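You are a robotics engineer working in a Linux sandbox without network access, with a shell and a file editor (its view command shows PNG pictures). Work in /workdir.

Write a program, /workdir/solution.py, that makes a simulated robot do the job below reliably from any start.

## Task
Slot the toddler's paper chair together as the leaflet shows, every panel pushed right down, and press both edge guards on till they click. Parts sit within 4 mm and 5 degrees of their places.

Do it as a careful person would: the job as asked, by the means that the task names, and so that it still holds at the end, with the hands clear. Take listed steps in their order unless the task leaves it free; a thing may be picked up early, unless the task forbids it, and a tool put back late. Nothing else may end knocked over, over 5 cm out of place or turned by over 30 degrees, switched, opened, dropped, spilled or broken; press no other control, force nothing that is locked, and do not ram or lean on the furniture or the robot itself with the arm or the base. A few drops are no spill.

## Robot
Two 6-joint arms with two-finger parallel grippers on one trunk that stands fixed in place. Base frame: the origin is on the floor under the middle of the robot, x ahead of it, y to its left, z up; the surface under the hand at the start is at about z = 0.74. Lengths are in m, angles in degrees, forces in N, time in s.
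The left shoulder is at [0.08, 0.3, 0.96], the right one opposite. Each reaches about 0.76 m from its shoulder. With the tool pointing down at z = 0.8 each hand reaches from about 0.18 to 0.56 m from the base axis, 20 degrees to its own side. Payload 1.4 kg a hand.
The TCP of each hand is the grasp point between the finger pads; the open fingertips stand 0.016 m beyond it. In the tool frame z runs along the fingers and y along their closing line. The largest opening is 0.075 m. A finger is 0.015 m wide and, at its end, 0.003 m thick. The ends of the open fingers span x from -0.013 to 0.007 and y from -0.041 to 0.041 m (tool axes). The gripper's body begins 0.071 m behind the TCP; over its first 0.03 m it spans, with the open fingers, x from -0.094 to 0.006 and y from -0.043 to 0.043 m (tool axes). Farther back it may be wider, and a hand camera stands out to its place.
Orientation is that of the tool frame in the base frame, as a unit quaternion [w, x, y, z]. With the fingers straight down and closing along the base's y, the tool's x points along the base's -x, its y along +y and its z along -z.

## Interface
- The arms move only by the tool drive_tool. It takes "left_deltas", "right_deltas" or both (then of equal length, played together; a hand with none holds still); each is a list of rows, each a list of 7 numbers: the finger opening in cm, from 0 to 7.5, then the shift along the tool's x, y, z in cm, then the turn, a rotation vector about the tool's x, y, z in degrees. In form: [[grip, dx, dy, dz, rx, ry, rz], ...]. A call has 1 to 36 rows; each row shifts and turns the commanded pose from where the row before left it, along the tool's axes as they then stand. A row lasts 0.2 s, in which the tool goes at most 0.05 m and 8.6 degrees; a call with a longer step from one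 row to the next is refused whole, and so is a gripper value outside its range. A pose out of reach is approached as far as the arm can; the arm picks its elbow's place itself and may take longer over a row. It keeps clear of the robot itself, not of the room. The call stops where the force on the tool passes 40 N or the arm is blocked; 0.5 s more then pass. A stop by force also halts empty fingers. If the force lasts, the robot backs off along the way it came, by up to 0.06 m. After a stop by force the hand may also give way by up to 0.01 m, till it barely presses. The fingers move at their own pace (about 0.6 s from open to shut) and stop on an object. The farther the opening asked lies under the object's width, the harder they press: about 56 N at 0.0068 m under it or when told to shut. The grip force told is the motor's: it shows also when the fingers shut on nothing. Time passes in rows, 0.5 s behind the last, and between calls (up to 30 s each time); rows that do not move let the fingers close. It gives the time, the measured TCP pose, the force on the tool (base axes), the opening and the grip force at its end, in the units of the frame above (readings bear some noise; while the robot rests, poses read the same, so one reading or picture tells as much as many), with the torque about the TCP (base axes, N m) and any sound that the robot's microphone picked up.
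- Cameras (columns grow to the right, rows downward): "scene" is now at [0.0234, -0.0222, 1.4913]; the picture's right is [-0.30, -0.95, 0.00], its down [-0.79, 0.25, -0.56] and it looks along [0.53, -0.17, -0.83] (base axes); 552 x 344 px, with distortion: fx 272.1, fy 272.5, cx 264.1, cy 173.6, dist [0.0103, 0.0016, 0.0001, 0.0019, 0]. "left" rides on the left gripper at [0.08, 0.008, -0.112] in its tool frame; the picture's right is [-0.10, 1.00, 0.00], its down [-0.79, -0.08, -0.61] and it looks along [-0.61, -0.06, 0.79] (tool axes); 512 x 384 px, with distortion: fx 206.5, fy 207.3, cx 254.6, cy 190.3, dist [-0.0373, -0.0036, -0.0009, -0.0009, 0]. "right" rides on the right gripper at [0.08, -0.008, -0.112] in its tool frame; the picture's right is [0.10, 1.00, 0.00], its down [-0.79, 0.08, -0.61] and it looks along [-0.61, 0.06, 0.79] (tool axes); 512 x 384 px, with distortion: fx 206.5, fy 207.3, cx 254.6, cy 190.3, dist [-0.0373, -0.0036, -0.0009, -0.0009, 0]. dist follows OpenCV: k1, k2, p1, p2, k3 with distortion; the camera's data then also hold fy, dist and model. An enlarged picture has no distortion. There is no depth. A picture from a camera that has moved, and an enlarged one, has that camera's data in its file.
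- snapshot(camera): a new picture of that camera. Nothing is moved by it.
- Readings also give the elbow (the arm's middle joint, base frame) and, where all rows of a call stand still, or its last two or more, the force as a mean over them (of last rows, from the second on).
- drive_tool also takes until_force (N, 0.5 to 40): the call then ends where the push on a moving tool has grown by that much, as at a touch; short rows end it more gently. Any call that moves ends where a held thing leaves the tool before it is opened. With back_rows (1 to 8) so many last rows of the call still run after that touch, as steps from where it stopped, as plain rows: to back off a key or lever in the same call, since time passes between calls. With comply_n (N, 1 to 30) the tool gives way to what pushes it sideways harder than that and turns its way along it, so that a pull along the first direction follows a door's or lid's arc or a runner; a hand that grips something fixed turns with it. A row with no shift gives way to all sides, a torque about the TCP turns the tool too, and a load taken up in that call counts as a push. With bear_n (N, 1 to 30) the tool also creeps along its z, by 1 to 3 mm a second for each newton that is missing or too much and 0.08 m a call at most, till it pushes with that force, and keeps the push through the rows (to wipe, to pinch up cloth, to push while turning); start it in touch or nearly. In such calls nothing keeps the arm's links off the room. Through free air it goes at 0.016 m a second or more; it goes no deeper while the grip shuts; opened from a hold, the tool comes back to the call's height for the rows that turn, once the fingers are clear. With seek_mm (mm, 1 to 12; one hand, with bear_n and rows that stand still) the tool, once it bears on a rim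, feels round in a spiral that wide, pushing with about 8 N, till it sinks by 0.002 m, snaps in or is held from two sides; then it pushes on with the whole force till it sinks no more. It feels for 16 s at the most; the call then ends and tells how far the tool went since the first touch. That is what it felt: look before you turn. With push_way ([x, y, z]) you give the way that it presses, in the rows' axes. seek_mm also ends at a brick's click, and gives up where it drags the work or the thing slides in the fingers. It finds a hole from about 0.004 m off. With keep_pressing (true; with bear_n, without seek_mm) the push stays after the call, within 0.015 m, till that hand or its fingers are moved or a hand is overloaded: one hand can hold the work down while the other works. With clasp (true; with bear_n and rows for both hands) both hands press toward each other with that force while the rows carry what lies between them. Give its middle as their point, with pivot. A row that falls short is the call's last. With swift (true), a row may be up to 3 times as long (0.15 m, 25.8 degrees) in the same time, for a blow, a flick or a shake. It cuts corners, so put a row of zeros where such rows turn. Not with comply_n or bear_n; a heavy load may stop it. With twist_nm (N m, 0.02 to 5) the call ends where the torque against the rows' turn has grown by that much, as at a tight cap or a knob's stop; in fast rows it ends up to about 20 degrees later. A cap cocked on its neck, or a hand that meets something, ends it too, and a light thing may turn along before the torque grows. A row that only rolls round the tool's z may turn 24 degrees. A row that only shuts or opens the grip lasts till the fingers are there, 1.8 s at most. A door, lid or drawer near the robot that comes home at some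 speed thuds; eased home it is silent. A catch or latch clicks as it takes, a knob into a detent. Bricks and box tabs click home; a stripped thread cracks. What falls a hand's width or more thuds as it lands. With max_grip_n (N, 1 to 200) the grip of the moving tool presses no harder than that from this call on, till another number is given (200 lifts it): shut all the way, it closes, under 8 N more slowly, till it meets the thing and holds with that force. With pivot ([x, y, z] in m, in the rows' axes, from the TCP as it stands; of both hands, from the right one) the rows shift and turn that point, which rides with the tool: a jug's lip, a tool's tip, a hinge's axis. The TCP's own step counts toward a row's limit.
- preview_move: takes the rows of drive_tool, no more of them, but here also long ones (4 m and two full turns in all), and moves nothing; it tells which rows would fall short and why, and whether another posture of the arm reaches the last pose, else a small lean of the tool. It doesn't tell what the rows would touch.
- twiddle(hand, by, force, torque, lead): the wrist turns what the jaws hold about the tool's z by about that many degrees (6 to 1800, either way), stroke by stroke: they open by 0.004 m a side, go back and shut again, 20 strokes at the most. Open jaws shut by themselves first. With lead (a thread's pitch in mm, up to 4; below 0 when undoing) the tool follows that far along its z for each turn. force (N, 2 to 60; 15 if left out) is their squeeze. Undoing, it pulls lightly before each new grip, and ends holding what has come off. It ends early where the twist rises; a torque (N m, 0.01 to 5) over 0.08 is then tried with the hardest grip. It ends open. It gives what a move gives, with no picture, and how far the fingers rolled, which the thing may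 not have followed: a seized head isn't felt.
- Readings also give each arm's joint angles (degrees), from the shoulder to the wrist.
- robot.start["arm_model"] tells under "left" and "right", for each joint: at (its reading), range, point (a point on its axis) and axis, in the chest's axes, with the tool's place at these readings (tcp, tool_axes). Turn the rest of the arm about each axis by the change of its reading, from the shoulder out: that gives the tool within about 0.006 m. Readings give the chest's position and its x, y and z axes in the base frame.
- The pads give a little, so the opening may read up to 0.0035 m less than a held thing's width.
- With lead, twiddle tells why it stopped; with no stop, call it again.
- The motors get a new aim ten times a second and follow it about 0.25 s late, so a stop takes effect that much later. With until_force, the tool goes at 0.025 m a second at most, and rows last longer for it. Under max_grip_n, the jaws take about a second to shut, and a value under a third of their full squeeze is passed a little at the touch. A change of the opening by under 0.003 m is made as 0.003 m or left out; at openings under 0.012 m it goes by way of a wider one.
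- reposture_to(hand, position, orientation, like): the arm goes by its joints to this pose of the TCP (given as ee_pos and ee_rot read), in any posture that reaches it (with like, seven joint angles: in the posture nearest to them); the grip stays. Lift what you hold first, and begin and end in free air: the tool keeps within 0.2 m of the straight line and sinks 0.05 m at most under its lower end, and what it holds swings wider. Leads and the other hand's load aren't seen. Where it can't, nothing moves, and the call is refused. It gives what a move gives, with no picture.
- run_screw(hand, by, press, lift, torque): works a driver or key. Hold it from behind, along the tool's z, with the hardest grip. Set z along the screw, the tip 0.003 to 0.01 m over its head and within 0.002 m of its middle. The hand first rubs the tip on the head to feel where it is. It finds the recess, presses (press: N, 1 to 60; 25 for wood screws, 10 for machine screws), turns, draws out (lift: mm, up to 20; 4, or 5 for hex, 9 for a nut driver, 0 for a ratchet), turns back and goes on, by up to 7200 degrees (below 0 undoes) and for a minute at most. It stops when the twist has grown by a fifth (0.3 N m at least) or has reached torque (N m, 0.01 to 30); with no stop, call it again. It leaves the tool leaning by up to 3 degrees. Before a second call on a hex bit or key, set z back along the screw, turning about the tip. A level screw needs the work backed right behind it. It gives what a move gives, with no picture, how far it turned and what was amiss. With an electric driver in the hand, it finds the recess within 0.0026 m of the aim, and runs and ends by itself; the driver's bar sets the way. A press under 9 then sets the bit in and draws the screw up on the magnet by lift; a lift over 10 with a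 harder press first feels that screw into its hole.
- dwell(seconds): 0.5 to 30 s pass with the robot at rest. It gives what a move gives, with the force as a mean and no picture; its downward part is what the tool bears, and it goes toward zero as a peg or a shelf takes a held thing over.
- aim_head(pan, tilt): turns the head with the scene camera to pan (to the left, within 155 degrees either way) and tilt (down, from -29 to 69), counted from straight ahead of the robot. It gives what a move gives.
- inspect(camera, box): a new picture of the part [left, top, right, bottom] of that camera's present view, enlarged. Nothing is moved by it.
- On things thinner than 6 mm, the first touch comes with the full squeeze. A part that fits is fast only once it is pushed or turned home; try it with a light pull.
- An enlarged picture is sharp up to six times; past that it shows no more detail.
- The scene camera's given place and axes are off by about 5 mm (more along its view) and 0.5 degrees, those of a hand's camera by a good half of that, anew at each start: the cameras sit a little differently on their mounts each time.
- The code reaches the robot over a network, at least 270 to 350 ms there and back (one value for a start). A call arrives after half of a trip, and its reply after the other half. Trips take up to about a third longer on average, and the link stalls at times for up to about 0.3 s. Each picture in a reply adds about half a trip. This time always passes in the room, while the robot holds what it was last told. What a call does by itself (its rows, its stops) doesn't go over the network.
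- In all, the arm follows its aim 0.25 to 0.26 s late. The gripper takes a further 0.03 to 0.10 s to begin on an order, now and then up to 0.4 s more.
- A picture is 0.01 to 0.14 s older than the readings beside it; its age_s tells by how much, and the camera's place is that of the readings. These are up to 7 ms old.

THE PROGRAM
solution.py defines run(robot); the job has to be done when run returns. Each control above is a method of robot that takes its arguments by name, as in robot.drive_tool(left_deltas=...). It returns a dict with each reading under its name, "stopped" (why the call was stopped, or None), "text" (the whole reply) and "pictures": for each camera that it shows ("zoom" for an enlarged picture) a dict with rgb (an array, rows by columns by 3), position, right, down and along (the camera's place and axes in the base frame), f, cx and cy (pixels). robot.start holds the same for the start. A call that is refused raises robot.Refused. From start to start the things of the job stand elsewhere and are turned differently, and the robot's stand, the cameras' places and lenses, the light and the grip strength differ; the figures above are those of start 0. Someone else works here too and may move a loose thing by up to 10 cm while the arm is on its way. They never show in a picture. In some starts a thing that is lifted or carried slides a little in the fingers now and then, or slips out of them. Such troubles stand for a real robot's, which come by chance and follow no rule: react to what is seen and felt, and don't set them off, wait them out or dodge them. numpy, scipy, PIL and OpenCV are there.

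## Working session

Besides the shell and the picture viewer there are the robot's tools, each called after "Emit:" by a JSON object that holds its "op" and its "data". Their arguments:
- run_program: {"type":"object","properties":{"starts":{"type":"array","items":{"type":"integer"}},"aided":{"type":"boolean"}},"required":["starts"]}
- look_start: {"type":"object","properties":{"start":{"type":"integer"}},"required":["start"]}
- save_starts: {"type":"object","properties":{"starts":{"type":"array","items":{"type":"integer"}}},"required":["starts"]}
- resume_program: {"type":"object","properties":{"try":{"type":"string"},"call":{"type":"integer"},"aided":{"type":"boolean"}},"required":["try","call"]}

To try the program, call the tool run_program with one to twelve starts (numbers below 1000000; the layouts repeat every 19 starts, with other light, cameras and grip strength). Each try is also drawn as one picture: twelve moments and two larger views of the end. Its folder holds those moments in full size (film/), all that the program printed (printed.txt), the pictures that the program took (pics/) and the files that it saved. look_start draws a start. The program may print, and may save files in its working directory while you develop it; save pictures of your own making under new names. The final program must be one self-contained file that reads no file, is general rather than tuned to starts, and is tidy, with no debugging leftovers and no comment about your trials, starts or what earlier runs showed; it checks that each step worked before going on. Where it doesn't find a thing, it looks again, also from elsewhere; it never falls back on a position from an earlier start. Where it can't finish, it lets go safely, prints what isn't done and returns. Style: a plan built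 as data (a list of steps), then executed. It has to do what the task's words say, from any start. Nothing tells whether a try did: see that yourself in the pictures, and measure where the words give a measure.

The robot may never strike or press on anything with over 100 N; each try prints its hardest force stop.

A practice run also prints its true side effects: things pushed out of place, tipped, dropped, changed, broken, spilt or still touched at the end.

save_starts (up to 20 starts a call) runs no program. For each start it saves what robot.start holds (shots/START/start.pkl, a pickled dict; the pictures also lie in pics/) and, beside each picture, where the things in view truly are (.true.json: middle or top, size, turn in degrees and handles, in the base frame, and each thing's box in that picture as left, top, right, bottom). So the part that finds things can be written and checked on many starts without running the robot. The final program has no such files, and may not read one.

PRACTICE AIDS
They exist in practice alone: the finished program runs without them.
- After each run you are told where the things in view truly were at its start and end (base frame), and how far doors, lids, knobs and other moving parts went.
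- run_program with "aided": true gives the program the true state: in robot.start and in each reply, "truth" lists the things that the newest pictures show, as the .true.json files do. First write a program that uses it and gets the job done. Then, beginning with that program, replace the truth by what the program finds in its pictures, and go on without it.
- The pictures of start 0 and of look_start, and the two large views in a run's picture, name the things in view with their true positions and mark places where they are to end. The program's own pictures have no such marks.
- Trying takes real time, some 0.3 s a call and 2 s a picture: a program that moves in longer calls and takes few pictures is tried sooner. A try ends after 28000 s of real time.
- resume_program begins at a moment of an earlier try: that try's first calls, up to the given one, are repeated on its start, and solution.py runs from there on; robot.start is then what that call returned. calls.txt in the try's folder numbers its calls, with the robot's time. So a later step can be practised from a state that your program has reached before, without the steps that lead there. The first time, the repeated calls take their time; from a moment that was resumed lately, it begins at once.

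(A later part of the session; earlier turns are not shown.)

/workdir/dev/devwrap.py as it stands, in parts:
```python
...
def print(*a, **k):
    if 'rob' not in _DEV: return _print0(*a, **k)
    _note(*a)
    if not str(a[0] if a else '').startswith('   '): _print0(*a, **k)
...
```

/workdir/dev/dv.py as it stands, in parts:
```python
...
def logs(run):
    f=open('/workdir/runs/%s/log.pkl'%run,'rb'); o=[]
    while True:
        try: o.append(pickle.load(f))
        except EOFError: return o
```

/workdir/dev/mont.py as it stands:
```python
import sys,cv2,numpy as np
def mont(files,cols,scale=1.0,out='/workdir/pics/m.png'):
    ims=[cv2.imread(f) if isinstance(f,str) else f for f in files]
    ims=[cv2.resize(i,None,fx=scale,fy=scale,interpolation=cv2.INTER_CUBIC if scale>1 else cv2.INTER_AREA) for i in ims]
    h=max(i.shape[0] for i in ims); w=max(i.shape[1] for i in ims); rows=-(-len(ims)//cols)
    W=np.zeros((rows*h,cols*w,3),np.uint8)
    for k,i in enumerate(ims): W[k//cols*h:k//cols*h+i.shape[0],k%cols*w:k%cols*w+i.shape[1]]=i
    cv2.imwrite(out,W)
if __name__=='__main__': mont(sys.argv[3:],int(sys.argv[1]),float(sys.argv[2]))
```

Emit:
{"op": "run_program", "data": {"starts": [115,123,99,103], "aided": true}}

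```text
start 115: the program ran to its end; ended at 1370 s after 820 calls; force stops 0; side effects: none; picture: runs/021_start115/film.png
truly, at the start (base frame, m): toddler chair frame middle [0.572, -0.097, 0.912], turned -111.0 degrees; slotted cross bar middle [0.54, 0.154, 0.794], turned -3.0 degrees; slotted cross bar middle [0.538, 0.12, 0.794], turned -3.0 degrees; seat rib middle [0.586, 0.254, 0.784], turned -3.0 degrees; seat rib middle [0.584, 0.22, 0.784], turned -3.0 degrees; seat rib middle [0.582, 0.186, 0.784], turned -3.0 degrees; back slat middle [0.55, 0.324, 0.775], turned -3.0 degrees; back slat middle [0.548, 0.29, 0.775], turned -3.0 degrees; back slat middle [0.552, 0.358, 0.775], turned -3.0 degrees; seat channel middle [0.548, -0.308, 0.771], turned 2.0 degrees; seat channel middle [0.564, -0.415, 0.775], turned -1.0 degrees; seat channel middle [0.563, -0.487, 0.775], turned -1.0 degrees; seat channel middle [0.562, -0.559, 0.775], turned -1.0 degrees; edge guard middle [0.426, 0.259, 0.757], turned -93.0 degrees; edge guard middle [0.423, 0.211, 0.757], turned -93.0 degrees; panel stand middle [0.545, 0.239, 0.752], turned -93.0 degrees
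truly, at the end (base frame, m): toddler chair frame middle [0.472, -0.075, 0.912], turned -93.0 degrees; seat rib middle [0.441, -0.014, 0.859], turned -3.0 degrees; seat rib middle [0.438, -0.074, 0.859], turned -3.0 degrees; seat rib middle [0.435, -0.133, 0.859], turned -3.0 degrees; back slat middle [0.555, -0.079, 0.936], turned -93.0 degrees; back slat middle [0.577, -0.081, 0.99], turned -93.0 degrees; back slat middle [0.599, -0.081, 1.044], turned -93.0 degrees; seat channel middle [0.363, -0.07, 0.874], turned 87.0 degrees; seat channel middle [0.413, -0.072, 0.874], turned 87.0 degrees; seat channel middle [0.463, -0.075, 0.874], turned 87.0 degrees; seat channel middle [0.513, -0.078, 0.874], turned 87.0 degrees; edge guard middle [0.424, 0.156, 0.757], turned 63.0 degrees; edge guard middle [0.598, -0.201, 1.081], turned -93.0 degrees
channel: the channel slipped out of the right hand
guard: the guard is not seen over its post
guard: the guard is not seen over its post
guard: the left arm cannot reach there
guard: the left arm cannot reach there
guard: the left arm cannot reach there
Not done: guard, whole chair
TRUE in place 11 worst 1.3 ; off: []

start 123: the program ran to its end; ended at 1541 s after 971 calls; force stops 0; side effects: tc frame on the floor; tc slat2 on the floor; tc guard1 on the floor; picture: runs/021_start123/film.png
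truly, at the start (base frame, m): toddler chair frame middle [0.566, -0.082, 0.912], turned -89.0 degrees; slotted cross bar middle [0.528, 0.141, 0.794], turned 2.0 degrees; slotted cross bar middle [0.528, 0.107, 0.794], turned 2.0 degrees; seat rib middle [0.565, 0.244, 0.784], turned 2.0 degrees; seat rib middle [0.566, 0.21, 0.784], turned 2.0 degrees; seat rib middle [0.567, 0.176, 0.784], turned 2.0 degrees; back slat middle [0.523, 0.311, 0.775], turned 2.0 degrees; back slat middle [0.524, 0.277, 0.775], turned 2.0 degrees; back slat middle [0.522, 0.345, 0.775], turned 2.0 degrees; seat channel middle [0.569, -0.341, 0.775], turned -9.0 degrees; seat channel middle [0.558, -0.412, 0.775], turned -9.0 degrees; seat channel middle [0.547, -0.483, 0.775], turned -9.0 degrees; seat channel middle [0.536, -0.554, 0.775], turned -9.0 degrees; edge guard middle [0.405, 0.235, 0.757], turned -88.0 degrees; edge guard middle [0.394, 0.184, 0.755], turned -128.0 degrees; panel stand middle [0.525, 0.226, 0.752], turned -88.0 degrees
truly, at the end (base frame, m): toddler chair frame middle [0.075, -0.73, 0.149], turned 150.0 degrees; slotted cross bar middle [0.104, -0.677, 0.256], turned 149.0 degrees; slotted cross bar middle [0.103, -0.68, 0.106], turned 150.0 degrees; seat rib middle [0.15, -0.718, 0.181], turned -118.0 degrees; seat rib middle [0.098, -0.687, 0.181], turned -115.0 degrees; seat rib middle [0.047, -0.656, 0.181], turned -118.0 degrees; back slat middle [0.053, -0.781, 0.062], turned 158.0 degrees; back slat middle [0.011, -0.836, 0.038], turned 145.0 degrees; back slat middle [-0.006, -0.86, 0.021], turned 140.0 degrees; seat channel middle [0.091, -0.701, 0.256], turned -30.0 degrees; seat channel middle [0.09, -0.701, 0.206], turned -32.0 degrees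; seat channel middle [0.088, -0.703, 0.156], turned -32.0 degrees; seat channel middle [0.089, -0.705, 0.106], turned -29.0 degrees; edge guard middle [0.43, -0.582, 0.754], turned 18.0 degrees
channel: the right hand met something on its way to the channel
red slat: the right arm finds no clear way
guard: the guard does not go into its slots
guard: the left hand's camera does not show what it should
guard: the frame is not found
guard: the frame is not found
guard: the frame is not found
Not done: guard, whole chair
TRUE in place 0 worst 0.0 ; off: ['ss bar [ -57   -1 -634] 0 89', 'k slat [  55    6 -678] 8 90', 'k slat [ 124   -2 -702] -5 90', 'k slat [ 153   -5 -719] -10 90', 'hannel [ -33   -1 -484] 0 90', 'hannel [ -33   -2 -534] -2 90', 'hannel [ -30   -2 -584] -2 90', 'hannel [ -29    0 -634] 1 90', ' guard [-306  233   14] -42 18']

start 99: the program ran to its end; ended at 1078 s after 749 calls; force stops 0; side effects: none; picture: runs/021_start99/film.png
truly, at the start (base frame, m): toddler chair frame middle [0.441, -0.021, 0.912], turned -97.0 degrees; slotted cross bar middle [0.418, 0.231, 0.794], turned 10.0 degrees; slotted cross bar middle [0.424, 0.197, 0.794], turned 10.0 degrees; seat rib middle [0.44, 0.338, 0.784], turned 10.0 degrees; seat rib middle [0.446, 0.304, 0.784], turned 10.0 degrees; seat rib middle [0.452, 0.271, 0.784], turned 10.0 degrees; back slat middle [0.389, 0.398, 0.775], turned 10.0 degrees; back slat middle [0.395, 0.365, 0.775], turned 10.0 degrees; back slat middle [0.383, 0.431, 0.775], turned 10.0 degrees; seat channel middle [0.416, -0.232, 0.775], turned -9.0 degrees; seat channel middle [0.405, -0.303, 0.775], turned -9.0 degrees; seat channel middle [0.343, -0.363, 0.775], turned -8.0 degrees; seat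 channel middle [0.396, -0.486, 0.771], turned 172.0 degrees; edge guard middle [0.283, 0.306, 0.757], turned -80.0 degrees; edge guard middle [0.28, 0.255, 0.755], turned 122.0 degrees; panel stand middle [0.403, 0.314, 0.752], turned -80.0 degrees
truly, at the end (base frame, m): toddler chair frame middle [0.454, -0.024, 0.912], turned -81.0 degrees; seat rib middle [0.412, 0.03, 0.859], turned 9.0 degrees; seat rib middle [0.421, -0.029, 0.859], turned 9.0 degrees; seat rib middle [0.43, -0.088, 0.859], turned 9.0 degrees; back slat middle [0.536, -0.011, 0.936], turned -81.0 degrees; back slat middle [0.558, -0.008, 0.99], turned -81.0 degrees; back slat middle [0.579, -0.004, 1.044], turned -81.0 degrees; seat channel middle [0.348, -0.041, 0.874], turned 99.0 degrees; seat channel middle [0.396, -0.033, 0.874], turned 99.0 degrees; seat channel middle [0.445, -0.026, 0.874], turned 99.0 degrees; seat channel middle [0.495, -0.018, 0.874], turned -81.0 degrees; edge guard middle [0.566, 0.115, 1.081], turned 99.0 degrees; edge guard middle [0.603, -0.122, 1.081], turned 99.0 degrees; seat board middle [0.399, -0.339, 0.744], turned -99.0 degrees; orange t-shirt middle [0.521, 0.718, 0.776], its own corners (two of the hem, then the upper outer ends) [[0.525, 0.639, 0.745], [0.517, 0.711, 0.745], [0.619, 0.767, 0.745], [0.444, 0.663, 0.745]], the middle of its top edge [0.543, 0.802, 0.749], 20% lying open; garment tub middle [0.53, 0.715, 0.782], turned 0.0 degrees
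done
TRUE in place 12 worst 1.3 ; off: []

start 103: the program ran to its end; ended at 1099 s after 721 calls; force stops 0; side effects: none; picture: runs/021_start103/film.png
truly, at the start (base frame, m): toddler chair frame middle [0.421, 0.05, 0.912], turned -86.0 degrees; slotted cross bar middle [0.384, 0.282, 0.794], turned 2.0 degrees; slotted cross bar middle [0.385, 0.248, 0.794], turned 2.0 degrees; seat rib middle [0.419, 0.386, 0.784], turned 2.0 degrees; seat rib middle [0.421, 0.352, 0.784], turned 2.0 degrees; seat rib middle [0.422, 0.318, 0.784], turned 2.0 degrees; back slat middle [0.376, 0.452, 0.775], turned 2.0 degrees; back slat middle [0.378, 0.418, 0.775], turned 2.0 degrees; back slat middle [0.375, 0.486, 0.775], turned 2.0 degrees; seat channel middle [0.391, -0.141, 0.775], turned 3.0 degrees; seat channel middle [0.395, -0.213, 0.775], turned 3.0 degrees; seat channel middle [0.399, -0.285, 0.775], turned 3.0 degrees; seat channel middle [0.403, -0.357, 0.775], turned 3.0 degrees; edge guard middle [0.26, 0.375, 0.757], turned -88.0 degrees; edge guard middle [0.262, 0.327, 0.757], turned -88.0 degrees; seat board middle [0.397, -0.249, 0.744], turned -87.0 degrees
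truly, at the end (base frame, m): toddler chair frame middle [0.423, 0.048, 0.912], turned -88.0 degrees; seat rib middle [0.388, 0.107, 0.859], turned 2.0 degrees; seat rib middle [0.39, 0.047, 0.859], turned 2.0 degrees; seat rib middle [0.392, -0.013, 0.859], turned 2.0 degrees; back slat middle [0.506, 0.051, 0.936], turned -88.0 degrees; back slat middle [0.528, 0.05, 0.99], turned -88.0 degrees; back slat middle [0.55, 0.051, 1.044], turned -88.0 degrees; seat channel middle [0.315, 0.045, 0.874], turned 91.0 degrees; seat channel middle [0.365, 0.046, 0.874], turned 92.0 degrees; seat channel middle [0.414, 0.048, 0.874], turned 92.0 degrees; seat channel middle [0.465, 0.049, 0.874], turned 92.0 degrees; edge guard middle [0.551, 0.172, 1.081], turned 92.0 degrees; edge guard middle [0.558, -0.068, 1.081], turned -87.0 degrees; panel stand middle [0.38, 0.367, 0.752], turned -88.0 degrees; orange t-shirt middle [0.521, 0.768, 0.776], its own corners (two of the hem, then the upper outer ends) [[0.525, 0.689, 0.745], [0.517, 0.761, 0.745], [0.619, 0.817, 0.745], [0.444, 0.713, 0.745]], the middle of its top edge [0.543, 0.852, 0.749], 20% lying open; garment tub middle [0.53, 0.765, 0.782], turned 0.0 degrees
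done
TRUE in place 12 worst 1.7 ; off: []
```

```bash
cd /workdir/runs/021_start115; awk '/#### 14/,0' notes.txt | cut -c1-210 | head -150
```

```text
   #### 14 guard
   fits [0.84 0.71 0.59 0.51]
   guard 0.84 [0.418 0.27  0.758] 178 [0. 0. 1.]
   fits [0.83 0.69 0.57 0.49]
   guard 0.83 [0.416 0.222 0.758] 178 [0. 0. 1.]
   move left 0.013 [ 0.34 -0.   -0.94] [-0.115 -0.03   0.168] -120 [0. 0. 1.]
obs 622 l hand -3.5 0.6 1.6 -0.1 -0.6 0.0 | hold  | all 0.88/367 0.85/350 part 0.90/52 0.82/50 | fr -0.3 -0.4
obs 627 l hand -0.2 0.8 0.1 -0.0 -0.1 -0.1 | hold  | all 0.87/325 0.82/349 part 0.92/52 0.80/49 | fr -0.1 -0.1
obs 636 l hand -3.7 -0.5 1.7 -0.3 -0.5 -0.2 | hold -0.6 0.3 -0.2 0.0 -0.1 -0.0 | all 0.90/422 0.83/392 part 0.57/40 0.97/31 | fr 0.5 0.7 -
obs 642 l hand 0.2 0.5 0.6 -0.0 0.1 0.1 | hold 0.1 -0.1 -0.1 -0.0 -0.0 -0.0 | all 0.92/403 0.85/359 part 0.67/39 0.91/33 | fr 0.0 0.0 -
   fits [0.86 0.72 0.61 0.53]
   guard 0.86 [0.418 0.27  0.758] 178 [0. 0. 1.]
   fits [0.85 0.74 0.74 0.56]
   guard 0.85 [ 0.347 -0.092  0.908] 56 [0. 0. 1.]
   move right 0.013 [ 0.87  0.   -0.5 ] [ 0.132 -0.12   0.34 ] 0 [ 0. -0.  1.]
obs 655 r hand 1.6 -1.2 2.3 1.0 0.2 -0.3 | hold  | all 0.76/949 0.81/471 part 0.88/80 1.00/16 | fr 0.0 -0.3 
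obs 661 r hand -0.1 0.0 0.3 0.0 -0.0 -0.0 | hold  | all 0.72/876 0.82/439 part 0.89/62 1.00/2 | fr 0.0 -0.0 
   watch left [ 26. 268. 151.] [ 25.  38.  43.  15.  38. -78.] 7.4 20
obs 671 r hand 1.2 -0.5 -2.3 -0.2 0.2 -0.4 | hold -0.3 -0.0 0.7 0.5 0.3 0.0 | all 0.73/168 0.84/206 part 0.58/48 0.00/0 | fr -0.1 0.2 
obs 674 l hand 1.2 -3.4 0.0 0.3 -0.1 -0.2 | hold  | all 0.74/410 0.85/216 part 0.44/57 0.00/0 | fr -0.2 -0.1
   guesses [0.88]
   measured 0.88 ['0.88/26', '0.87/31', '0.00/0']
obs 682 r hand 0.2 -0.1 0.9 0.2 -0.1 0.0 | hold -0.6 -1.6 0.7 -0.2 -0.6 0.1 | all 0.87/205 0.85/213 part 0.72/53 0.00/0 | fr 0.1 0.2 0
obs 685 l hand -0.5 -0.0 -0.2 -0.0 -0.0 0.1 | hold  | all 0.80/439 0.85/212 part 0.97/39 0.00/0 | fr -0.0 0.0 
   guesses [0.97]
   measured 0.97 ['1.00/18', '0.95/21', '0.00/0']
obs 691 r hand -0.1 -0.4 -0.2 0.1 0.0 0.0 | hold 0.3 0.1 0.3 -0.2 -0.0 0.0 | all 0.85/210 0.84/206 part 0.75/56 0.00/0 | fr -0.2 -0.0
obs 694 l hand -0.2 -0.2 -0.2 -0.0 0.0 -0.0 | hold  | all 0.78/441 0.84/206 part 0.92/53 0.00/0 | fr -0.0 0.0 
   guesses [0.95]
   measured 0.95 ['1.00/25', '0.90/30', '0.00/0']
   lowered 18 [ 1.1 -0.2 15.6  0.   0.4  0. ]
   lowered 15 [-0.2  1.  13.2 -0.   0.5  0. ]
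   lowered 1 [ 0.4  0.1  1.4 -0.1  0.   0.1]
obs 704 l hand 0.1 -0.5 0.1 0.0 0.0 -0.0 | hold  | all 0.83/458 0.84/233 part 0.89/56 0.00/0 | fr 0.0 -0.0 
   guesses [0.89]
   measured 0.89 ['0.89/27', '0.90/29', '0.00/0']
   press on [-0.   0.   1.  -0.1  0.2  0. ] [0.0, 0.0, -0.1] 
   press 27 [-0.7  0.3  1.2  0.3 -0.1 -0.2] [0.6, 0.8, 0.5] 
obs 708 l hand -0.2 -0.1 -0.0 -0.0 0.0 0.0 | hold  | all 0.82/465 0.84/232 part 0.86/58 0.00/0 | fr -0.0 -0.1
   guesses [0.86]
   measured 0.86 ['0.89/28', '0.83/30', '0.00/0']
   press on [-0.6  0.3  1.1  0.3  0.1 -0.2] [0.6, 0.8, 0.5] 
obs 715 l hand -0.0 -0.3 0.0 -0.0 0.0 -0.0 | hold  | all 0.77/454 0.85/236 part 0.48/54 0.00/0 | fr 0.0 -0.1 
   guesses [0.84]
   measured 0.84 ['0.89/27', '0.79/29', '0.00/0']
   press on [-0.6  0.2  2.1 -0.4  0.3  0. ] [-0.2, 0.8, -0.5] 
call 716 drive_tool ['heard: snap', 'stops so far: 1', 'stopped in row 10 (right hand): the arm was blocked; the commanded pose is now the measured one']
   press 33 [ 8.4  1.9  0.8 -0.2 -1.4  0. ] [1.4, -1.3, 1.4] snap
== checkpoint 14 call 719 clock 1088.1 03:27:58
   #### 15 guard
   fits [0.86 0.72 0.61 0.53]
   guard 0.86 [0.418 0.27  0.758] 178 [0. 0. 1.]
   move left 0.013 [ 0.34 -0.   -0.94] [-0.115  0.03   0.168] 20 [ 0. -0.  1.]
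obs 727 l hand -0.9 0.1 -0.1 -0.0 -0.2 0.1 | hold  | all 0.91/228 0.79/270 part 0.98/52 0.80/46 | fr 0.9 0.2 -
obs 732 l hand -0.2 1.1 0.4 0.1 -0.0 -0.1 | hold  | all 0.92/202 0.77/264 part 0.94/52 0.72/47 | fr 0.2 -0.1 
obs 740 l hand -7.3 -1.9 0.7 0.4 -0.2 0.0 | hold 0.6 -0.2 2.4 0.0 1.1 0.0 | all 0.89/325 0.72/161 part 0.76/37 0.00/0 | fr -1.9 -0.6
obs 744 l hand -1.8 0.4 -0.7 -0.1 0.0 0.2 | hold -1.3 0.8 -0.3 0.1 0.4 0.0 | all 0.90/321 0.69/163 part 0.82/38 0.00/0 | fr -0.8 0.3 
   fits [0.77 0.61 0.62 0.41]
   guard 0.77 [ 0.357 -0.031  0.908] -164 [0. 0. 1.]
   move left 0.013 [-0.94  0.   -0.34] [0.132 0.12  0.34 ] 180 [-0.  0.  1.]
obs 756 l hand 1.4 -0.2 3.2 -0.3 -0.1 0.4 | hold  | all 0.63/932 0.91/352 part 0.81/63 0.00/0 | fr 8.7 0.7 -
obs 761 l hand -0.3 -0.1 1.3 -0.2 -0.1 -0.1 | hold  | all 0.72/831 0.91/363 part 0.76/49 0.00/0 | fr 0.1 -0.0 
   watch right [  -4. -253.  152.] [ 10.  20.  60.  30.  29. -82.] 6.8 20
obs 775 l hand 7.4 -1.2 0.7 -0.3 0.7 -0.2 | hold 0.5 -1.4 12.8 2.0 11.0 0.2 | all 0.98/52 0.76/129 part 0.69/94 0.00/0 | fr 0.5 -0.0 
obs 778 r hand 1.6 -1.6 -2.9 0.4 0.7 0.1 | hold  | all 0.81/541 0.85/146 part 0.09/11 0.00/0 | fr -0.4 -0.3
   guesses [0.]
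   measured 0.0 ['0.00/4', '0.00/5', '0.00/0']
guard: the guard is not seen over its post
   found frame 0.87
   found stand 0.85
   move left 0.013 [-0.87  0.   -0.5 ] [0.132 0.12  0.34 ] 180 [-0.  0.  1.]
   watch right [  -4. -253.  152.] [ 11.  20.  60.  31.  29. -83.] 10.9 20
obs 790 l hand 1.3 4.1 -1.4 -0.2 1.1 0.1 | hold -3.5 0.8 -2.9 0.1 1.9 -0.2 | all 0.66/163 0.81/163 part 0.59/58 0.00/0 | fr 0.1 -0.3 
obs 793 r hand -0.6 0.2 0.8 0.0 0.0 0.0 | hold  | all 0.81/560 0.82/197 part 0.35/20 0.00/0 | fr -0.2 0.1 
   guesses [0.36]
   measured 0.36 ['0.36/11', '0.36/11', '0.00/0']
guard: the guard is not seen over its post
   found frame 0.88
   found stand 0.85
   move left 0.013 [-0.87  0.   -0.5 ] [0.132 0.12  0.34 ] 180 [-0.  0.  1.]
   watch right [  -2. -269.   66.] [  8.  22.  68.  25.  27. -69.] 7.0 20
guard: the left arm cannot reach there
   found frame 0.88
   found stand 0.87
   move left 0.013 [-0.87  0.   -0.5 ] [0.132 0.12  0.34 ] 180 [-0.  0.  1.]
   watch right [  -2. -269.   66.] [  8.  22.  68.  24.  27. -69.] 7.0 20
guard: the left arm cannot reach there
   found frame 0.87
   found stand 0.86
   move left 0.013 [-0.87  0.   -0.5 ] [0.132 0.12  0.34 ] 180 [-0.  0.  1.]
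   watch right [  -2. -269.   66.] [  8.  22.  68.  24.  27. -69.] 7.0 20
guard: the left arm cannot reach there
call 816 drive_tool ['stops so far: 1', "stopped in row 2 (left hand): the force on the tool changed by as much as was asked; the commanded pose now lies on the row's line, as far along as the tool got"]
Not done: guard, whole chair
TRUE in place 11 worst 1.3 ; off: []
```

View /workdir/runs/021_start123/film.png

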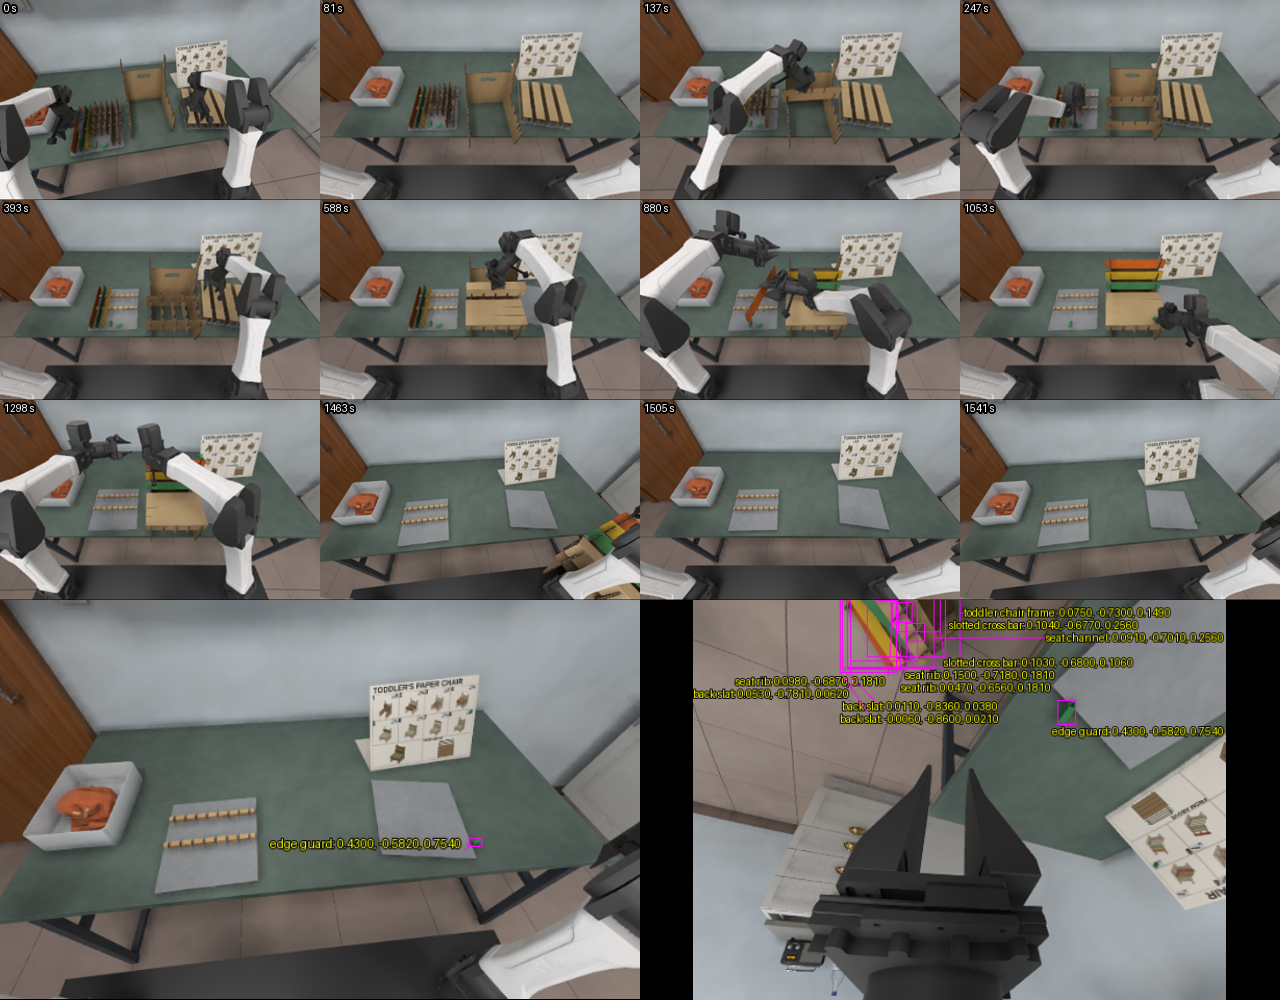

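```bash
cd /workdir/runs/021_start123; awk '/#### 14/,0' notes.txt | cut -c1-190 | grep -v 'guesses\|fits' | awk '/#### 15/{f=1} f||!/^obs/' | head -150
```

```text
   #### 14 guard
   guard 0.91 [0.397 0.19  0.756] 123 [0. 1. 0.]
   guard 0.86 [0.408 0.242 0.758] -177 [0. 0. 1.]
   move left 0.036 [ 0.   -0.98 -0.17] [-0.115 -0.09   0.168] 40 [0. 0. 1.]
   guard 0.88 [0.407 0.243 0.758] -179 [0. 0. 1.]
   guard 0.91 [ 0.348 -0.204  0.908] -140 [0. 0. 1.]
   move right 0.013 [-0.77  0.   -0.64] [ 0.132 -0.12   0.34 ] -180 [-0. -0.  1.]
   watch left [  3. 291.  79.] [ 30.  23.  86. -12.  45. -96.] 6.9 20
   measured 0.94 ['1.00/18', '1.00/18', '0.82/17']
   measured 0.91 ['0.87/15', '1.00/15', '0.50/2']
   lowered 18 [ 0.3  0.7 20.9 -0.1 -0.1 -0.1]
   lowered 15 [-1.2 -0.1 14.1  0.1 -0.3 -0. ]
   lowered 1 [-0.3  0.2  3.1  0.1  0.3  0. ]
   measured 0.83 ['0.93/15', '0.73/15', '0.00/0']
   press on [-0.4  0.2  1.9  0.1  0.3  0.2] [2.0, 0.5, 1.2] 
call 665 drive_tool ['heard: snap']
   press 27 [ 0.2 -0.1 -0.4  0.1  0.6  0.5] [1.2, -1.1, -0.2] snap
== checkpoint 14 call 667 clock 1100.6 03:28:59
   #### 15 guard
   guard 0.88 [0.406 0.243 0.758] -179 [0. 0. 1.]
   move left 0.013 [ 0.34 -0.   -0.94] [-0.115  0.09   0.168] 20 [0. 0. 1.]
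obs 675 l hand -1.3 -1.7 -6.0 -0.1 -0.8 0.1 | hold  | all 0.87/251 0.93/233 part 0.69/70 0.88/50 | fr 0.1 0.7 -
obs 682 l hand 0.2 0.8 -0.5 -0.0 0.1 -0.1 | hold  | all 0.94/204 0.92/227 part 0.94/52 0.86/50 | fr -0.2 0.2 
obs 692 l hand 12.7 -7.6 2.5 0.0 0.7 0.4 | hold 1.5 -0.2 -0.6 0.2 0.4 0.0 | all 0.83/426 0.85/162 part 0.83/48 0.00/0 | fr 0.8 -2.0 
obs 696 l hand 0.3 -0.6 -0.0 0.0 0.1 0.1 | hold 0.0 0.2 -0.0 0.1 -0.0 -0.1 | all 0.86/317 0.84/178 part 0.74/38 0.00/0 | fr 0.1 -0.1 
   guard 0.84 [ 0.35  -0.026  0.908] -161 [0. 0. 1.]
   move right 0.013 [-0.94  0.   -0.34] [0.132 0.12  0.34 ] -180 [-0. -0.  1.]
obs 707 r hand 8.4 -3.5 1.9 -0.6 -0.8 -0.4 | hold  | all 0.69/721 0.91/488 part 0.83/65 0.00/0 | fr 0.1 0.3 -
   watch left [ -4. 231.  34.] [ 10.  13.  93.  -6.  32. -65.] 5.7 20
obs 720 r hand 4.1 5.3 0.4 -0.4 0.2 0.1 | hold 0.7 5.1 0.2 -0.6 2.1 -0.3 | all 0.69/54 0.00/0 part 0.67/86 0.00/0 | fr 0.0 -0.5 
obs 723 l hand 1.2 0.6 0.3 -0.0 -0.2 -0.2 | hold  | all 0.69/703 0.00/0 part 0.37/86 0.00/0 | fr -0.3 -0.0
   measured 0.98 ['0.98/41', '0.98/41', '0.00/0']
obs 731 r hand 0.6 -1.1 0.5 0.4 0.0 -0.1 | hold 0.2 0.0 0.1 -0.5 -0.2 0.0 | all 0.94/62 0.00/0 part 0.70/91 0.00/0 | fr -0.1 0.2 
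obs 734 l hand 0.1 -0.0 0.2 0.0 0.0 -0.0 | hold  | all 0.69/655 0.00/0 part 0.59/34 0.00/0 | fr -0.3 0.2 
   measured 0.88 ['0.76/17', '1.00/17', '0.00/0']
obs 742 r hand 0.0 0.3 -0.2 0.1 0.0 -0.0 | hold 0.2 -0.3 0.2 -0.4 -0.2 0.0 | all 0.95/58 0.00/0 part 0.57/93 0.00/0 | fr 0.1 -0.3 
obs 745 l hand 1.3 -0.6 -0.6 -0.0 0.0 -0.2 | hold  | all 0.71/651 0.00/0 part 0.44/32 0.00/0 | fr -0.1 -0.7
   measured 0.91 ['0.94/17', '0.88/17', '0.00/0']
   lowered 18 [ 0.5  0.7 20.8  0.1 -0.2 -0.2]
   lowered 15 [ 0.9  0.7 11.6  0.1 -0.2 -0.1]
   lowered 1 [-0.2 -1.5  8.6 -0.8  0.8 -0.1]
   lowered 1 [-1.  -1.   6.3 -0.8  1.  -0.1]
obs 758 r hand -0.4 0.2 0.2 0.0 -0.1 0.0 | hold 3.1 1.3 -1.6 0.8 1.8 -0.1 | all 0.93/72 0.00/0 part 0.71/84 0.00/0 | fr -0.2 -0.2
obs 761 l hand -0.0 0.1 -0.2 -0.1 -0.1 0.0 | hold  | all 0.66/692 0.00/0 part 0.12/52 0.00/0 | fr 0.1 -0.3 
   measured 0.94 ['0.94/17', '0.94/17', '0.00/0']
   lowered 18 [-1.1  0.5 13.5  0.2 -0.7 -0.2]
   lowered 15 [ 0.6 -0.7 16.7 -0.2  0.2  0.2]
   lowered 1 [ 0.  -1.4  8.4 -1.   1.2  0.4]
   lowered 1 [-0.3 -0.3  6.3 -0.6  0.8  0.1]
obs 773 r hand 0.3 -0.2 0.1 0.1 0.1 0.1 | hold 0.3 -0.3 0.5 -0.2 -0.4 -0.1 | all 0.89/73 0.00/0 part 0.61/95 0.00/0 | fr 0.1 0.0 0
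obs 776 l hand -1.3 1.2 0.2 -0.0 -0.1 0.3 | hold  | all 0.72/624 0.00/0 part 0.61/36 0.00/0 | fr -0.1 0.3 
   measured 0.94 ['0.88/17', '1.00/17', '0.00/0']
   lowered 18 [ 0.7  1.5 17.6  0.2  0.   0. ]
   lowered 15 [-0.1  1.7 15.1  0.2  0.   0. ]
   lowered 1 [-0.8  0.3  9.5 -0.8  0.7 -0.1]
   lowered 1 [-1.5  0.9  7.9 -1.2  1.4 -0.1]
obs 788 r hand -0.2 0.4 -0.1 0.1 -0.1 0.1 | hold 0.3 -0.7 0.1 -0.4 -0.1 -0.0 | all 0.87/62 0.00/0 part 0.58/92 0.00/0 | fr -0.0 -0.5
obs 791 l hand -0.2 -0.0 0.3 0.1 0.0 -0.0 | hold  | all 0.76/609 0.00/0 part 0.62/32 0.00/0 | fr -0.3 0.4 
   measured 0.91 ['0.88/16', '0.94/16', '0.00/0']
   lowered 18 [ 0.3 -2.5 11.8  0.5 -0.3 -0.2]
   lowered 15 [ 0.3 -2.1 16.6 -0.2  0.1  0.4]
   lowered 1 [-1.6 -3.3 12.9 -0.9  1.4  0. ]
   lowered 1 [-0.9 -3.9 12.5 -1.5  1.7  0. ]
obs 803 r hand -0.2 -0.0 -0.0 0.0 -0.0 0.2 | hold 0.2 0.0 0.6 -0.2 0.0 -0.2 | all 0.84/55 0.00/0 part 0.53/93 0.00/0 | fr 0.2 -0.0 
obs 806 l hand -0.0 0.1 -0.0 0.0 0.1 -0.0 | hold  | all 0.74/612 0.00/0 part 0.38/32 0.00/0 | fr -0.2 0.1 
   measured 0.94 ['0.88/16', '1.00/16', '0.00/0']
   lowered 18 [-0.7  2.8 18.8 -0.1 -0.   0.1]
   lowered 15 [-0.3  2.  14.6 -0.1 -0.   0.1]
   lowered 1 [-0.7  2.8 14.9 -1.3  1.8  0.1]
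   lowered 1 [-0.7  3.5 13.6 -1.1  1.6 -0.3]
obs 818 r hand 0.7 0.5 -0.3 0.0 0.1 -0.1 | hold -0.4 -0.2 -2.1 0.7 1.6 -0.0 | all 0.86/73 0.00/0 part 0.70/86 0.00/0 | fr 0.5 -0.4 
obs 821 l hand -0.0 0.1 0.1 0.0 0.0 -0.0 | hold  | all 0.74/616 0.00/0 part 0.50/32 0.00/0 | fr -0.2 0.2 
   measured 0.78 ['0.69/16', '0.88/16', '0.00/0']
   lowered 18 [-1.7 -2.7 16.1  0.2 -0.2 -0.1]
   lowered 15 [-0.3 -4.1 13.3  0.  -0.   0.1]
   lowered 1 [-0.4 -4.  13.5 -1.1  1.6 -0. ]
   lowered 1 [-0.7 -3.1 12.2 -1.3  1.4 -0. ]
guard: the guard does not go into its slots
   found frame 0.92
   found stand 0.91
   move right 0.013 [-0.94  0.   -0.34] [0.132 0.12  0.34 ] -180 [-0. -0.  1.]
   watch left [ -4. 231.  34.] [ 10.  12.  94.  -6.  33. -65.] 5.8 20
obs 843 r hand -0.3 0.1 0.1 0.0 -0.1 -0.1 | hold 0.1 0.6 -3.0 0.3 1.5 -0.1 | all 0.87/67 0.00/0 part 0.78/88 0.00/0 | fr -0.4 -0.2
obs 846 l hand 0.5 0.1 -0.4 -0.0 0.0 0.0 | hold  | all 0.70/695 0.00/0 part 0.54/54 0.00/0 | fr -0.2 -0.4
   measured 0.94 ['0.92/26', '0.96/26', '0.00/0']
obs 854 r hand 0.2 -0.2 0.1 0.0 0.0 -0.0 | hold 0.4 1.1 -0.5 0.3 2.1 -0.1 | all 0.93/61 0.00/0 part 0.78/87 0.00/0 | fr 0.1 0.1 0
obs 857 l hand -0.3 0.1 0.2 0.0 -0.0 0.1 | hold  | all 0.68/666 0.00/0 part 0.75/32 0.00/0 | fr -0.0 0.3 
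   measured 0.88 ['0.94/16', '0.81/16', '0.00/0']
   lowered 18 [-0.6 -0.4 18.5  0.2 -0.   0.1]
   lowered 15 [ 0.6  0.5 15.2  0.1 -0.  -0.3]
   lowered 1 [-0.6  0.7  5.5 -0.2  0.6 -0.1]
   lowered 1 [ 0.3 -0.2  2.6 -0.1  0.3 -0. ]
obs 869 l hand -0.8 1.1 -0.1 -0.1 -0.1 0.3 | hold  | all 0.67/650 1.00/1 part 0.41/34 0.00/0 | fr -0.6 -0.1
   measured 0.78 ['0.81/16', '0.75/16', '0.00/0']
   press on [ 0.3 -0.3  3.3 -0.1  0.2 -0. ] [1.3, 0.8, -0.3] 
   press 27 [ 0.5 -0.9  1.4 -0.   0.2 -0.5] [-1.8, -3.1, -1.7] 
obs 873 l hand -0.8 0.5 0.2 -0.0 -0.0 0.2 | hold  | all 0.69/663 0.50/2 part 0.43/30 0.00/0 | fr 0.2 0.4 -
   measured 0.83 ['0.75/12', '0.92/12', '0.00/0']
   press on [ 0.6 -0.3  3.6 -0.  -0.3 -0.6] [-1.8, -3.1, -1.7] 
obs 880 l hand 0.9 0.1 -0.9 -0.1 0.2 -0.1 | hold  | all 0.67/683 0.00/0 part 0.53/30 0.00/0 | fr -0.1 -0.8
   measured 0.83 ['0.75/12', '0.92/12', '0.00/0']
   press on [ 0.9 -1.8  4.4  0.1 -0.2  0.2] [-0.1, -1.1, -1.2] 
call 881 drive_tool ['stops so far: 1', 'stopped in row 10 (right hand): the arm was blocked (hand on something outside); the commanded pose is now the measured one']
   press 33 [-0.7 -8.   4.2 -1.3  1.4  0.6] [-2.3, -3.3, 0.5] 
obs 884 l hand -0.9 0.2 0.6 0.1 -0.2 0.1 | hold  | all 0.65/655 1.00/1 part 0.42/26 0.00/0 | fr 0.1 0.5 -
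   measured 0.7 ['0.60/15', '0.80/15', '0.00/0']
   press on [-5.1 -7.1  4.4 -1.3  1.5  0.4] [-2.3, -3.3, 0.5] 
call 885 drive_tool ['heard: snap', 'stops so far: 1']
obs 891 r hand -6.1 0.9 -4.6 -0.3 -0.6 -1.1 | hold 0.3 0.6 -1.6 -0.6 0.5 2.0 | all 0.70/56 0.00/0 part 0.54/87 0.00/0 | fr -0.0 -0.4
obs 894 l hand 0.0 0.0 0.0 0.0 0.0 0.0 | hold  | all 0.38/643 0.00/0 part 0.14/64 0.00/0 | fr -2.0 -0.1
guard: the left hand's camera does not show what it should
call 897 drive_tool ['the right upper arm leant on something, up to 9 N', 'heard: pop', 'stops so far: 1']
call 898 aim_head ['the right upper arm leant on something, up to 4 N', 'stops so far: 1']
   found frame 0.05
   found frame 0.17
   found frame 0.14
   found frame 0.15
   found frame 0.14
call 905 aim_head ['the right upper arm leant on something, up to 5 N', 'stops so far: 1']
   found frame 0.05
   found frame 0.15
   found frame 0.14
   found frame 0.13
   found frame 0.17
call 912 aim_head ['the right upper arm leant on something, up to 5 N', 'stops so far: 1']
   found frame 0.06
   found frame 0.14
   found frame 0.16
   found frame 0.13
   found frame 0.13
guard: the frame is not found
call 919 drive_tool ['the right upper arm leant on something, up to 11 N', 'stops so far: 1']
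call 920 drive_tool ['the right upper arm leant on something, up to 9 N', 'stops so far: 1']
call 921 drive_tool ['the right upper arm leant on something, up to 15 N', 'stops so far: 1']
call 922 aim_head ['the right upper arm leant on something, up to 11 N', 'stops so far: 1']
   found frame 0.05
   found frame 0.16
   found frame 0.14
   found frame 0.16
   found frame 0.14
call 929 aim_head ['the right upper arm leant on something, up to 11 N', 'stops so far: 1']
   found frame 0.05
   found frame 0.15
   found frame 0.14
   found frame 0.19
   found frame 0.13
call 936 aim_head ['the right upper arm leant on something, up to 9 N', 'stops so far: 1']
   found frame 0.05
   found frame 0.11
   found frame 0.15
```

```bash
cd /workdir/dev; cat t72.py; echo; cat t3.py; python3 t3.py 1 021_start115:761 021_start115:775 021_start115:778 2>&1 | tail -5
```

```text
from dv import *
run=sys.argv[1]; a,b=map(int,sys.argv[2:4]); side=sys.argv[4]; key=sys.argv[5]
for n,name,k,r,cmd in logs(run):
    if a<=n<=b and name=='drive_tool' and r.get('truth'):
        f=[t for t in r['truth'] if 'frame' in t['name']]; s=sorted([t for t in r['truth'] if key in t['name']],key=lambda t:-t['centre'][2])[:1]
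        print(n,[x[0]+str(len(y)) for x,y in k.items() if 'deltas' in x],np.array(r.get(side+'_ee_pos',[0])),r.get(side+'_contact_force'),r.get(side+'_opening'),[(t['centre'],t['yaw'],t['tilt']) for t in f+s],r.get('stopped') or '')

from dv import *
ims=[]
for a in sys.argv[2:]:
    r,n=a.split(':'); t0=time.process_time(); cell,hand,views=refit(r,int(n)); print(round(time.process_time()-t0,1))
    ims+=[draw(v,cell.things,s=float(sys.argv[1])) for v in views]
mont(ims,2 if float(sys.argv[1])>1.1 else 4)
1.0
021_start115 775 7.4 -1.2 0.7 -0.3 0.7 -0.2 [array([ 0.98, 52.  ]), array([0., 0.]), array([  0.76, 129.  ])]
0.9
021_start115 778 1.6 -1.6 -2.9 0.4 0.7 0.1 [array([  0.81, 347.  ]), array([  0.82, 194.  ]), array([  0.85, 146.  ])]
0.8
```

```bash
cd /workdir/dev; python3 t72.py 021_start123 862 900 right guard 2>&1 | cut -c1-220 | tail -40
```

```text
862 ['r1'] [0.575 0.006 1.122] [0.5, -0.4, -0.8] 0.0122 [([0.458, -0.118, 0.912], -89.0, 0), ([0.586, 0.005, 1.106], 92.0, 1)] 
863 ['r1'] [0.576 0.006 1.114] [1.3, 1.1, 0.8] 0.0122 [([0.458, -0.118, 0.912], -89.0, 0), ([0.587, 0.005, 1.099], 92.0, 1)] 
864 ['r1'] [0.574 0.005 1.111] [0.1, 0.7, -0.3] 0.0122 [([0.458, -0.118, 0.912], -89.0, 0), ([0.586, 0.004, 1.095], 92.0, 1)] 
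865 ['r1'] [0.575 0.005 1.101] [0.0, 0.4, 0.6] 0.0122 [([0.458, -0.118, 0.912], -89.0, 0), ([0.586, 0.005, 1.086], 92.0, 0)] 
866 ['r1'] [0.574 0.006 1.098] [1.3, 0.8, -0.3] 0.0122 [([0.457, -0.118, 0.912], -89.0, 0), ([0.586, 0.005, 1.083], 92.0, 1)] 
870 ['r16'] [0.574 0.007 1.096] [-1.8, -3.1, -1.7] 0.0122 [([0.457, -0.118, 0.912], -89.0, 0), ([0.586, 0.005, 1.082], 92.0, 1)] 
874 ['r1'] [0.574 0.008 1.098] [-0.2, -0.3, -0.5] 0.0202 [([0.457, -0.118, 0.912], -89.0, 0), ([0.585, 0.005, 1.082], 92.0, 0)] 
875 ['r1'] [0.57  0.004 1.094] [1.5, 0.5, 0.3] 0.0202 [([0.457, -0.118, 0.912], -89.0, 0), ([0.585, 0.005, 1.082], 92.0, 0)] 
876 ['r1'] [0.57  0.001 1.093] [-1.4, 0.9, -0.5] 0.0202 [([0.457, -0.118, 0.912], -89.0, 0), ([0.585, 0.005, 1.082], 92.0, 0)] 
877 ['r1'] [0.569 0.001 1.094] [-0.1, -1.1, -1.2] 0.0122 [([0.456, -0.121, 0.912], -89.0, 0), ([0.585, 0.001, 1.082], 92.0, 0)] 
881 ['r18'] [0.571 0.007 1.094] [-2.3, -3.3, 0.5] 0.0122 [([0.457, -0.12, 0.912], -89.0, 0), ([0.589, 0.004, 1.084], 91.0, 2)] stopped in row 10 (right hand): the arm was blocked (hand on something outside); the commande
885 ['r2'] [0.569 0.007 1.094] [-1.1, -0.5, -2.0] 0.0122 [([0.457, -0.118, 0.913], -89.0, 0), ([0.586, 0.005, 1.081], 92.0, 2)] 
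886 ['r2'] [0.57  0.007 1.099] [-1.4, -1.4, -4.6] 0.0122 [([0.458, -0.114, 0.914], -89.0, 1), ([0.587, 0.006, 1.085], 93.0, 2)] 
887 ['r2'] [0.568 0.008 1.122] [2.6, 1.8, -1.6] 0.0122 [([0.466, -0.107, 0.926], -89.0, 4), ([0.586, 0.007, 1.108], 92.0, 3)] 
888 ['r2'] [0.556 0.002 1.136] [-0.3, 0.2, -3.7] 0.0122 [([0.453, -0.11, 0.94], -89.0, 5), ([0.574, 0.001, 1.123], 92.0, 3)] 
895 ['r4'] [0.525 0.004 1.203] [-0.9, -1.2, -5.4] 0.0122 [([0.425, -0.103, 1.005], -89.0, 6), ([0.542, 0.005, 1.191], 92.0, 4)] 
896 ['l24'] [0.525 0.004 1.203] [0.0, 0.4, -4.0] 0.0122 [([0.425, -0.103, 1.004], -89.0, 6), ([0.542, 0.006, 1.191], 92.0, 4)] 
897 ['r20'] [ 0.258 -0.674  1.066] [12.8, -8.0, 5.5] 0.0128 [([0.1, -0.531, 0.971], -158.0, 36), ([0.278, -0.68, 1.048], 23.0, 34)] 
```

```bash
cd /workdir/dev; python3 - <<'E'
from dv import *
for n,name,k,r,cmd in logs('021_start123'):
    if 877<=n<=886:
        s=sorted([t for t in r.get('truth',[]) if 'guard' in t['name']],key=lambda t:-t['centre'][1])[:1]
        f=[t for t in r.get('truth',[]) if 'frame' in t['name']]
        print(n,name,r.get('clock'),r.get('heard'),[(t['centre'],t['yaw'],t['tilt']) for t in f+s], r.get('right_ee_pos'), list(r.keys()) if n==883 else '')
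        if n==881: print(np.round(k['right_deltas'],1)[:,1:].tolist()); print(r['text'][-600:])
E
```

```text
877 drive_tool 1409.6 None [([0.456, -0.121, 0.912], -89.0, 0), ([0.585, 0.001, 1.082], 92.0, 0)] [0.5694, 0.0009, 1.0944] 
878 snapshot None None [([0.456, -0.121, 0.912], -89.0, 0), ([0.585, 0.001, 1.082], 92.0, 0)] None 
879 inspect None None [([0.456, -0.121, 0.912], -89.0, 0), ([0.585, 0.001, 1.083], 92.0, 0)] None 
880 inspect None None [([0.456, -0.121, 0.912], -89.0, 0), ([0.585, 0.001, 1.083], 92.0, 0)] None 
881 drive_tool 1416.0 None [([0.457, -0.12, 0.912], -89.0, 0), ([0.589, 0.004, 1.084], 91.0, 2)] [0.571, 0.0074, 1.0939] 
[[4.0, -0.4, 0.5, 0.8, 6.0, -4.3], [3.9, -0.3, 0.6, 0.8, 6.0, -4.3], [3.8, -0.2, 0.7, 0.8, 6.1, -4.2], [3.7, -0.2, 0.7, 0.8, 6.1, -4.1], [3.6, -0.1, 0.8, 0.7, 6.2, -4.1], [3.4, -0.1, 0.8, 0.7, 6.2, -4.0], [3.3, -0.0, 0.9, 0.7, 6.3, -3.9], [3.2, 0.0, 0.9, 0.7, 6.3, -3.8], [-0.0, 0.0, 0.0, -0.0, 0.0, 0.0], [-3.0, -0.2, -1.2, -0.7, -6.3, 3.8], [-3.2, -0.2, -1.2, -0.7, -6.3, 3.9], [-3.3, -0.2, -1.2, -0.7, -6.2, 4.0], [-3.5, -0.2, -1.2, -0.7, -6.2, 4.1], [-3.6, -0.1, -1.1, -0.8, -6.1, 4.1], [-3.7, -0.1, -1.1, -0.8, -6.1, 4.2], [-3.8, -0.0, -1.0, -0.8, -6.0, 4.3], [-4.0, 0.1, -1.0, -0.8, -6.0, 4.3], [0.0, 0.0, -0.0, -0.0, 0.0, -0.0]]
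009, 0.8, 0.017]
right_contact_force: [-2.3, -3.3, 0.5]
right_torque: [0.04, 0.09, -0.03]
right_opening: 0.0122
right_gripper_force: 59.2
right_joint angles: [39.6, 29.7, 0.0, 69.9, 10.5, 125.6, 12.9]
right_elbow: [0.1759, -0.204, 1.1889]
right joints allow a turn about the tool's z of: [100.0, -130.0]
chest position: [-0.0001, -0.0001, 0.9601]
chest axes: [[1.0, 0.0001, 0.0003], [-0.0001, 1.0, 0.0001], [-0.0003, -0.0001, 1.0]]
head pan, tilt: [-0.1, 53.1]
stops so far: 1
stopped in row 10 (right hand): the arm was blocked (hand on something outside); the commanded pose is now the measured one
882 snapshot None None [([0.457, -0.118, 0.912], -89.0, 0), ([0.591, 0.005, 1.081], 91.0, 2)] None 
883 inspect None None [([0.457, -0.118, 0.912], -89.0, 0), ([0.591, 0.005, 1.081], 91.0, 2)] None ['stopped', 'text', '2.37 times; it has an f, cx and cy of its own', 'truth']
884 inspect None None [([0.457, -0.118, 0.912], -89.0, 0), ([0.591, 0.005, 1.081], 91.0, 2)] None 
885 drive_tool 1420.8 snap [([0.457, -0.118, 0.913], -89.0, 0), ([0.586, 0.005, 1.081], 92.0, 2)] [0.5691, 0.0075, 1.0938] 
886 drive_tool 1422.2 None [([0.458, -0.114, 0.914], -89.0, 1), ([0.587, 0.006, 1.085], 93.0, 2)] [0.5702, 0.0074, 1.0993] 
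```

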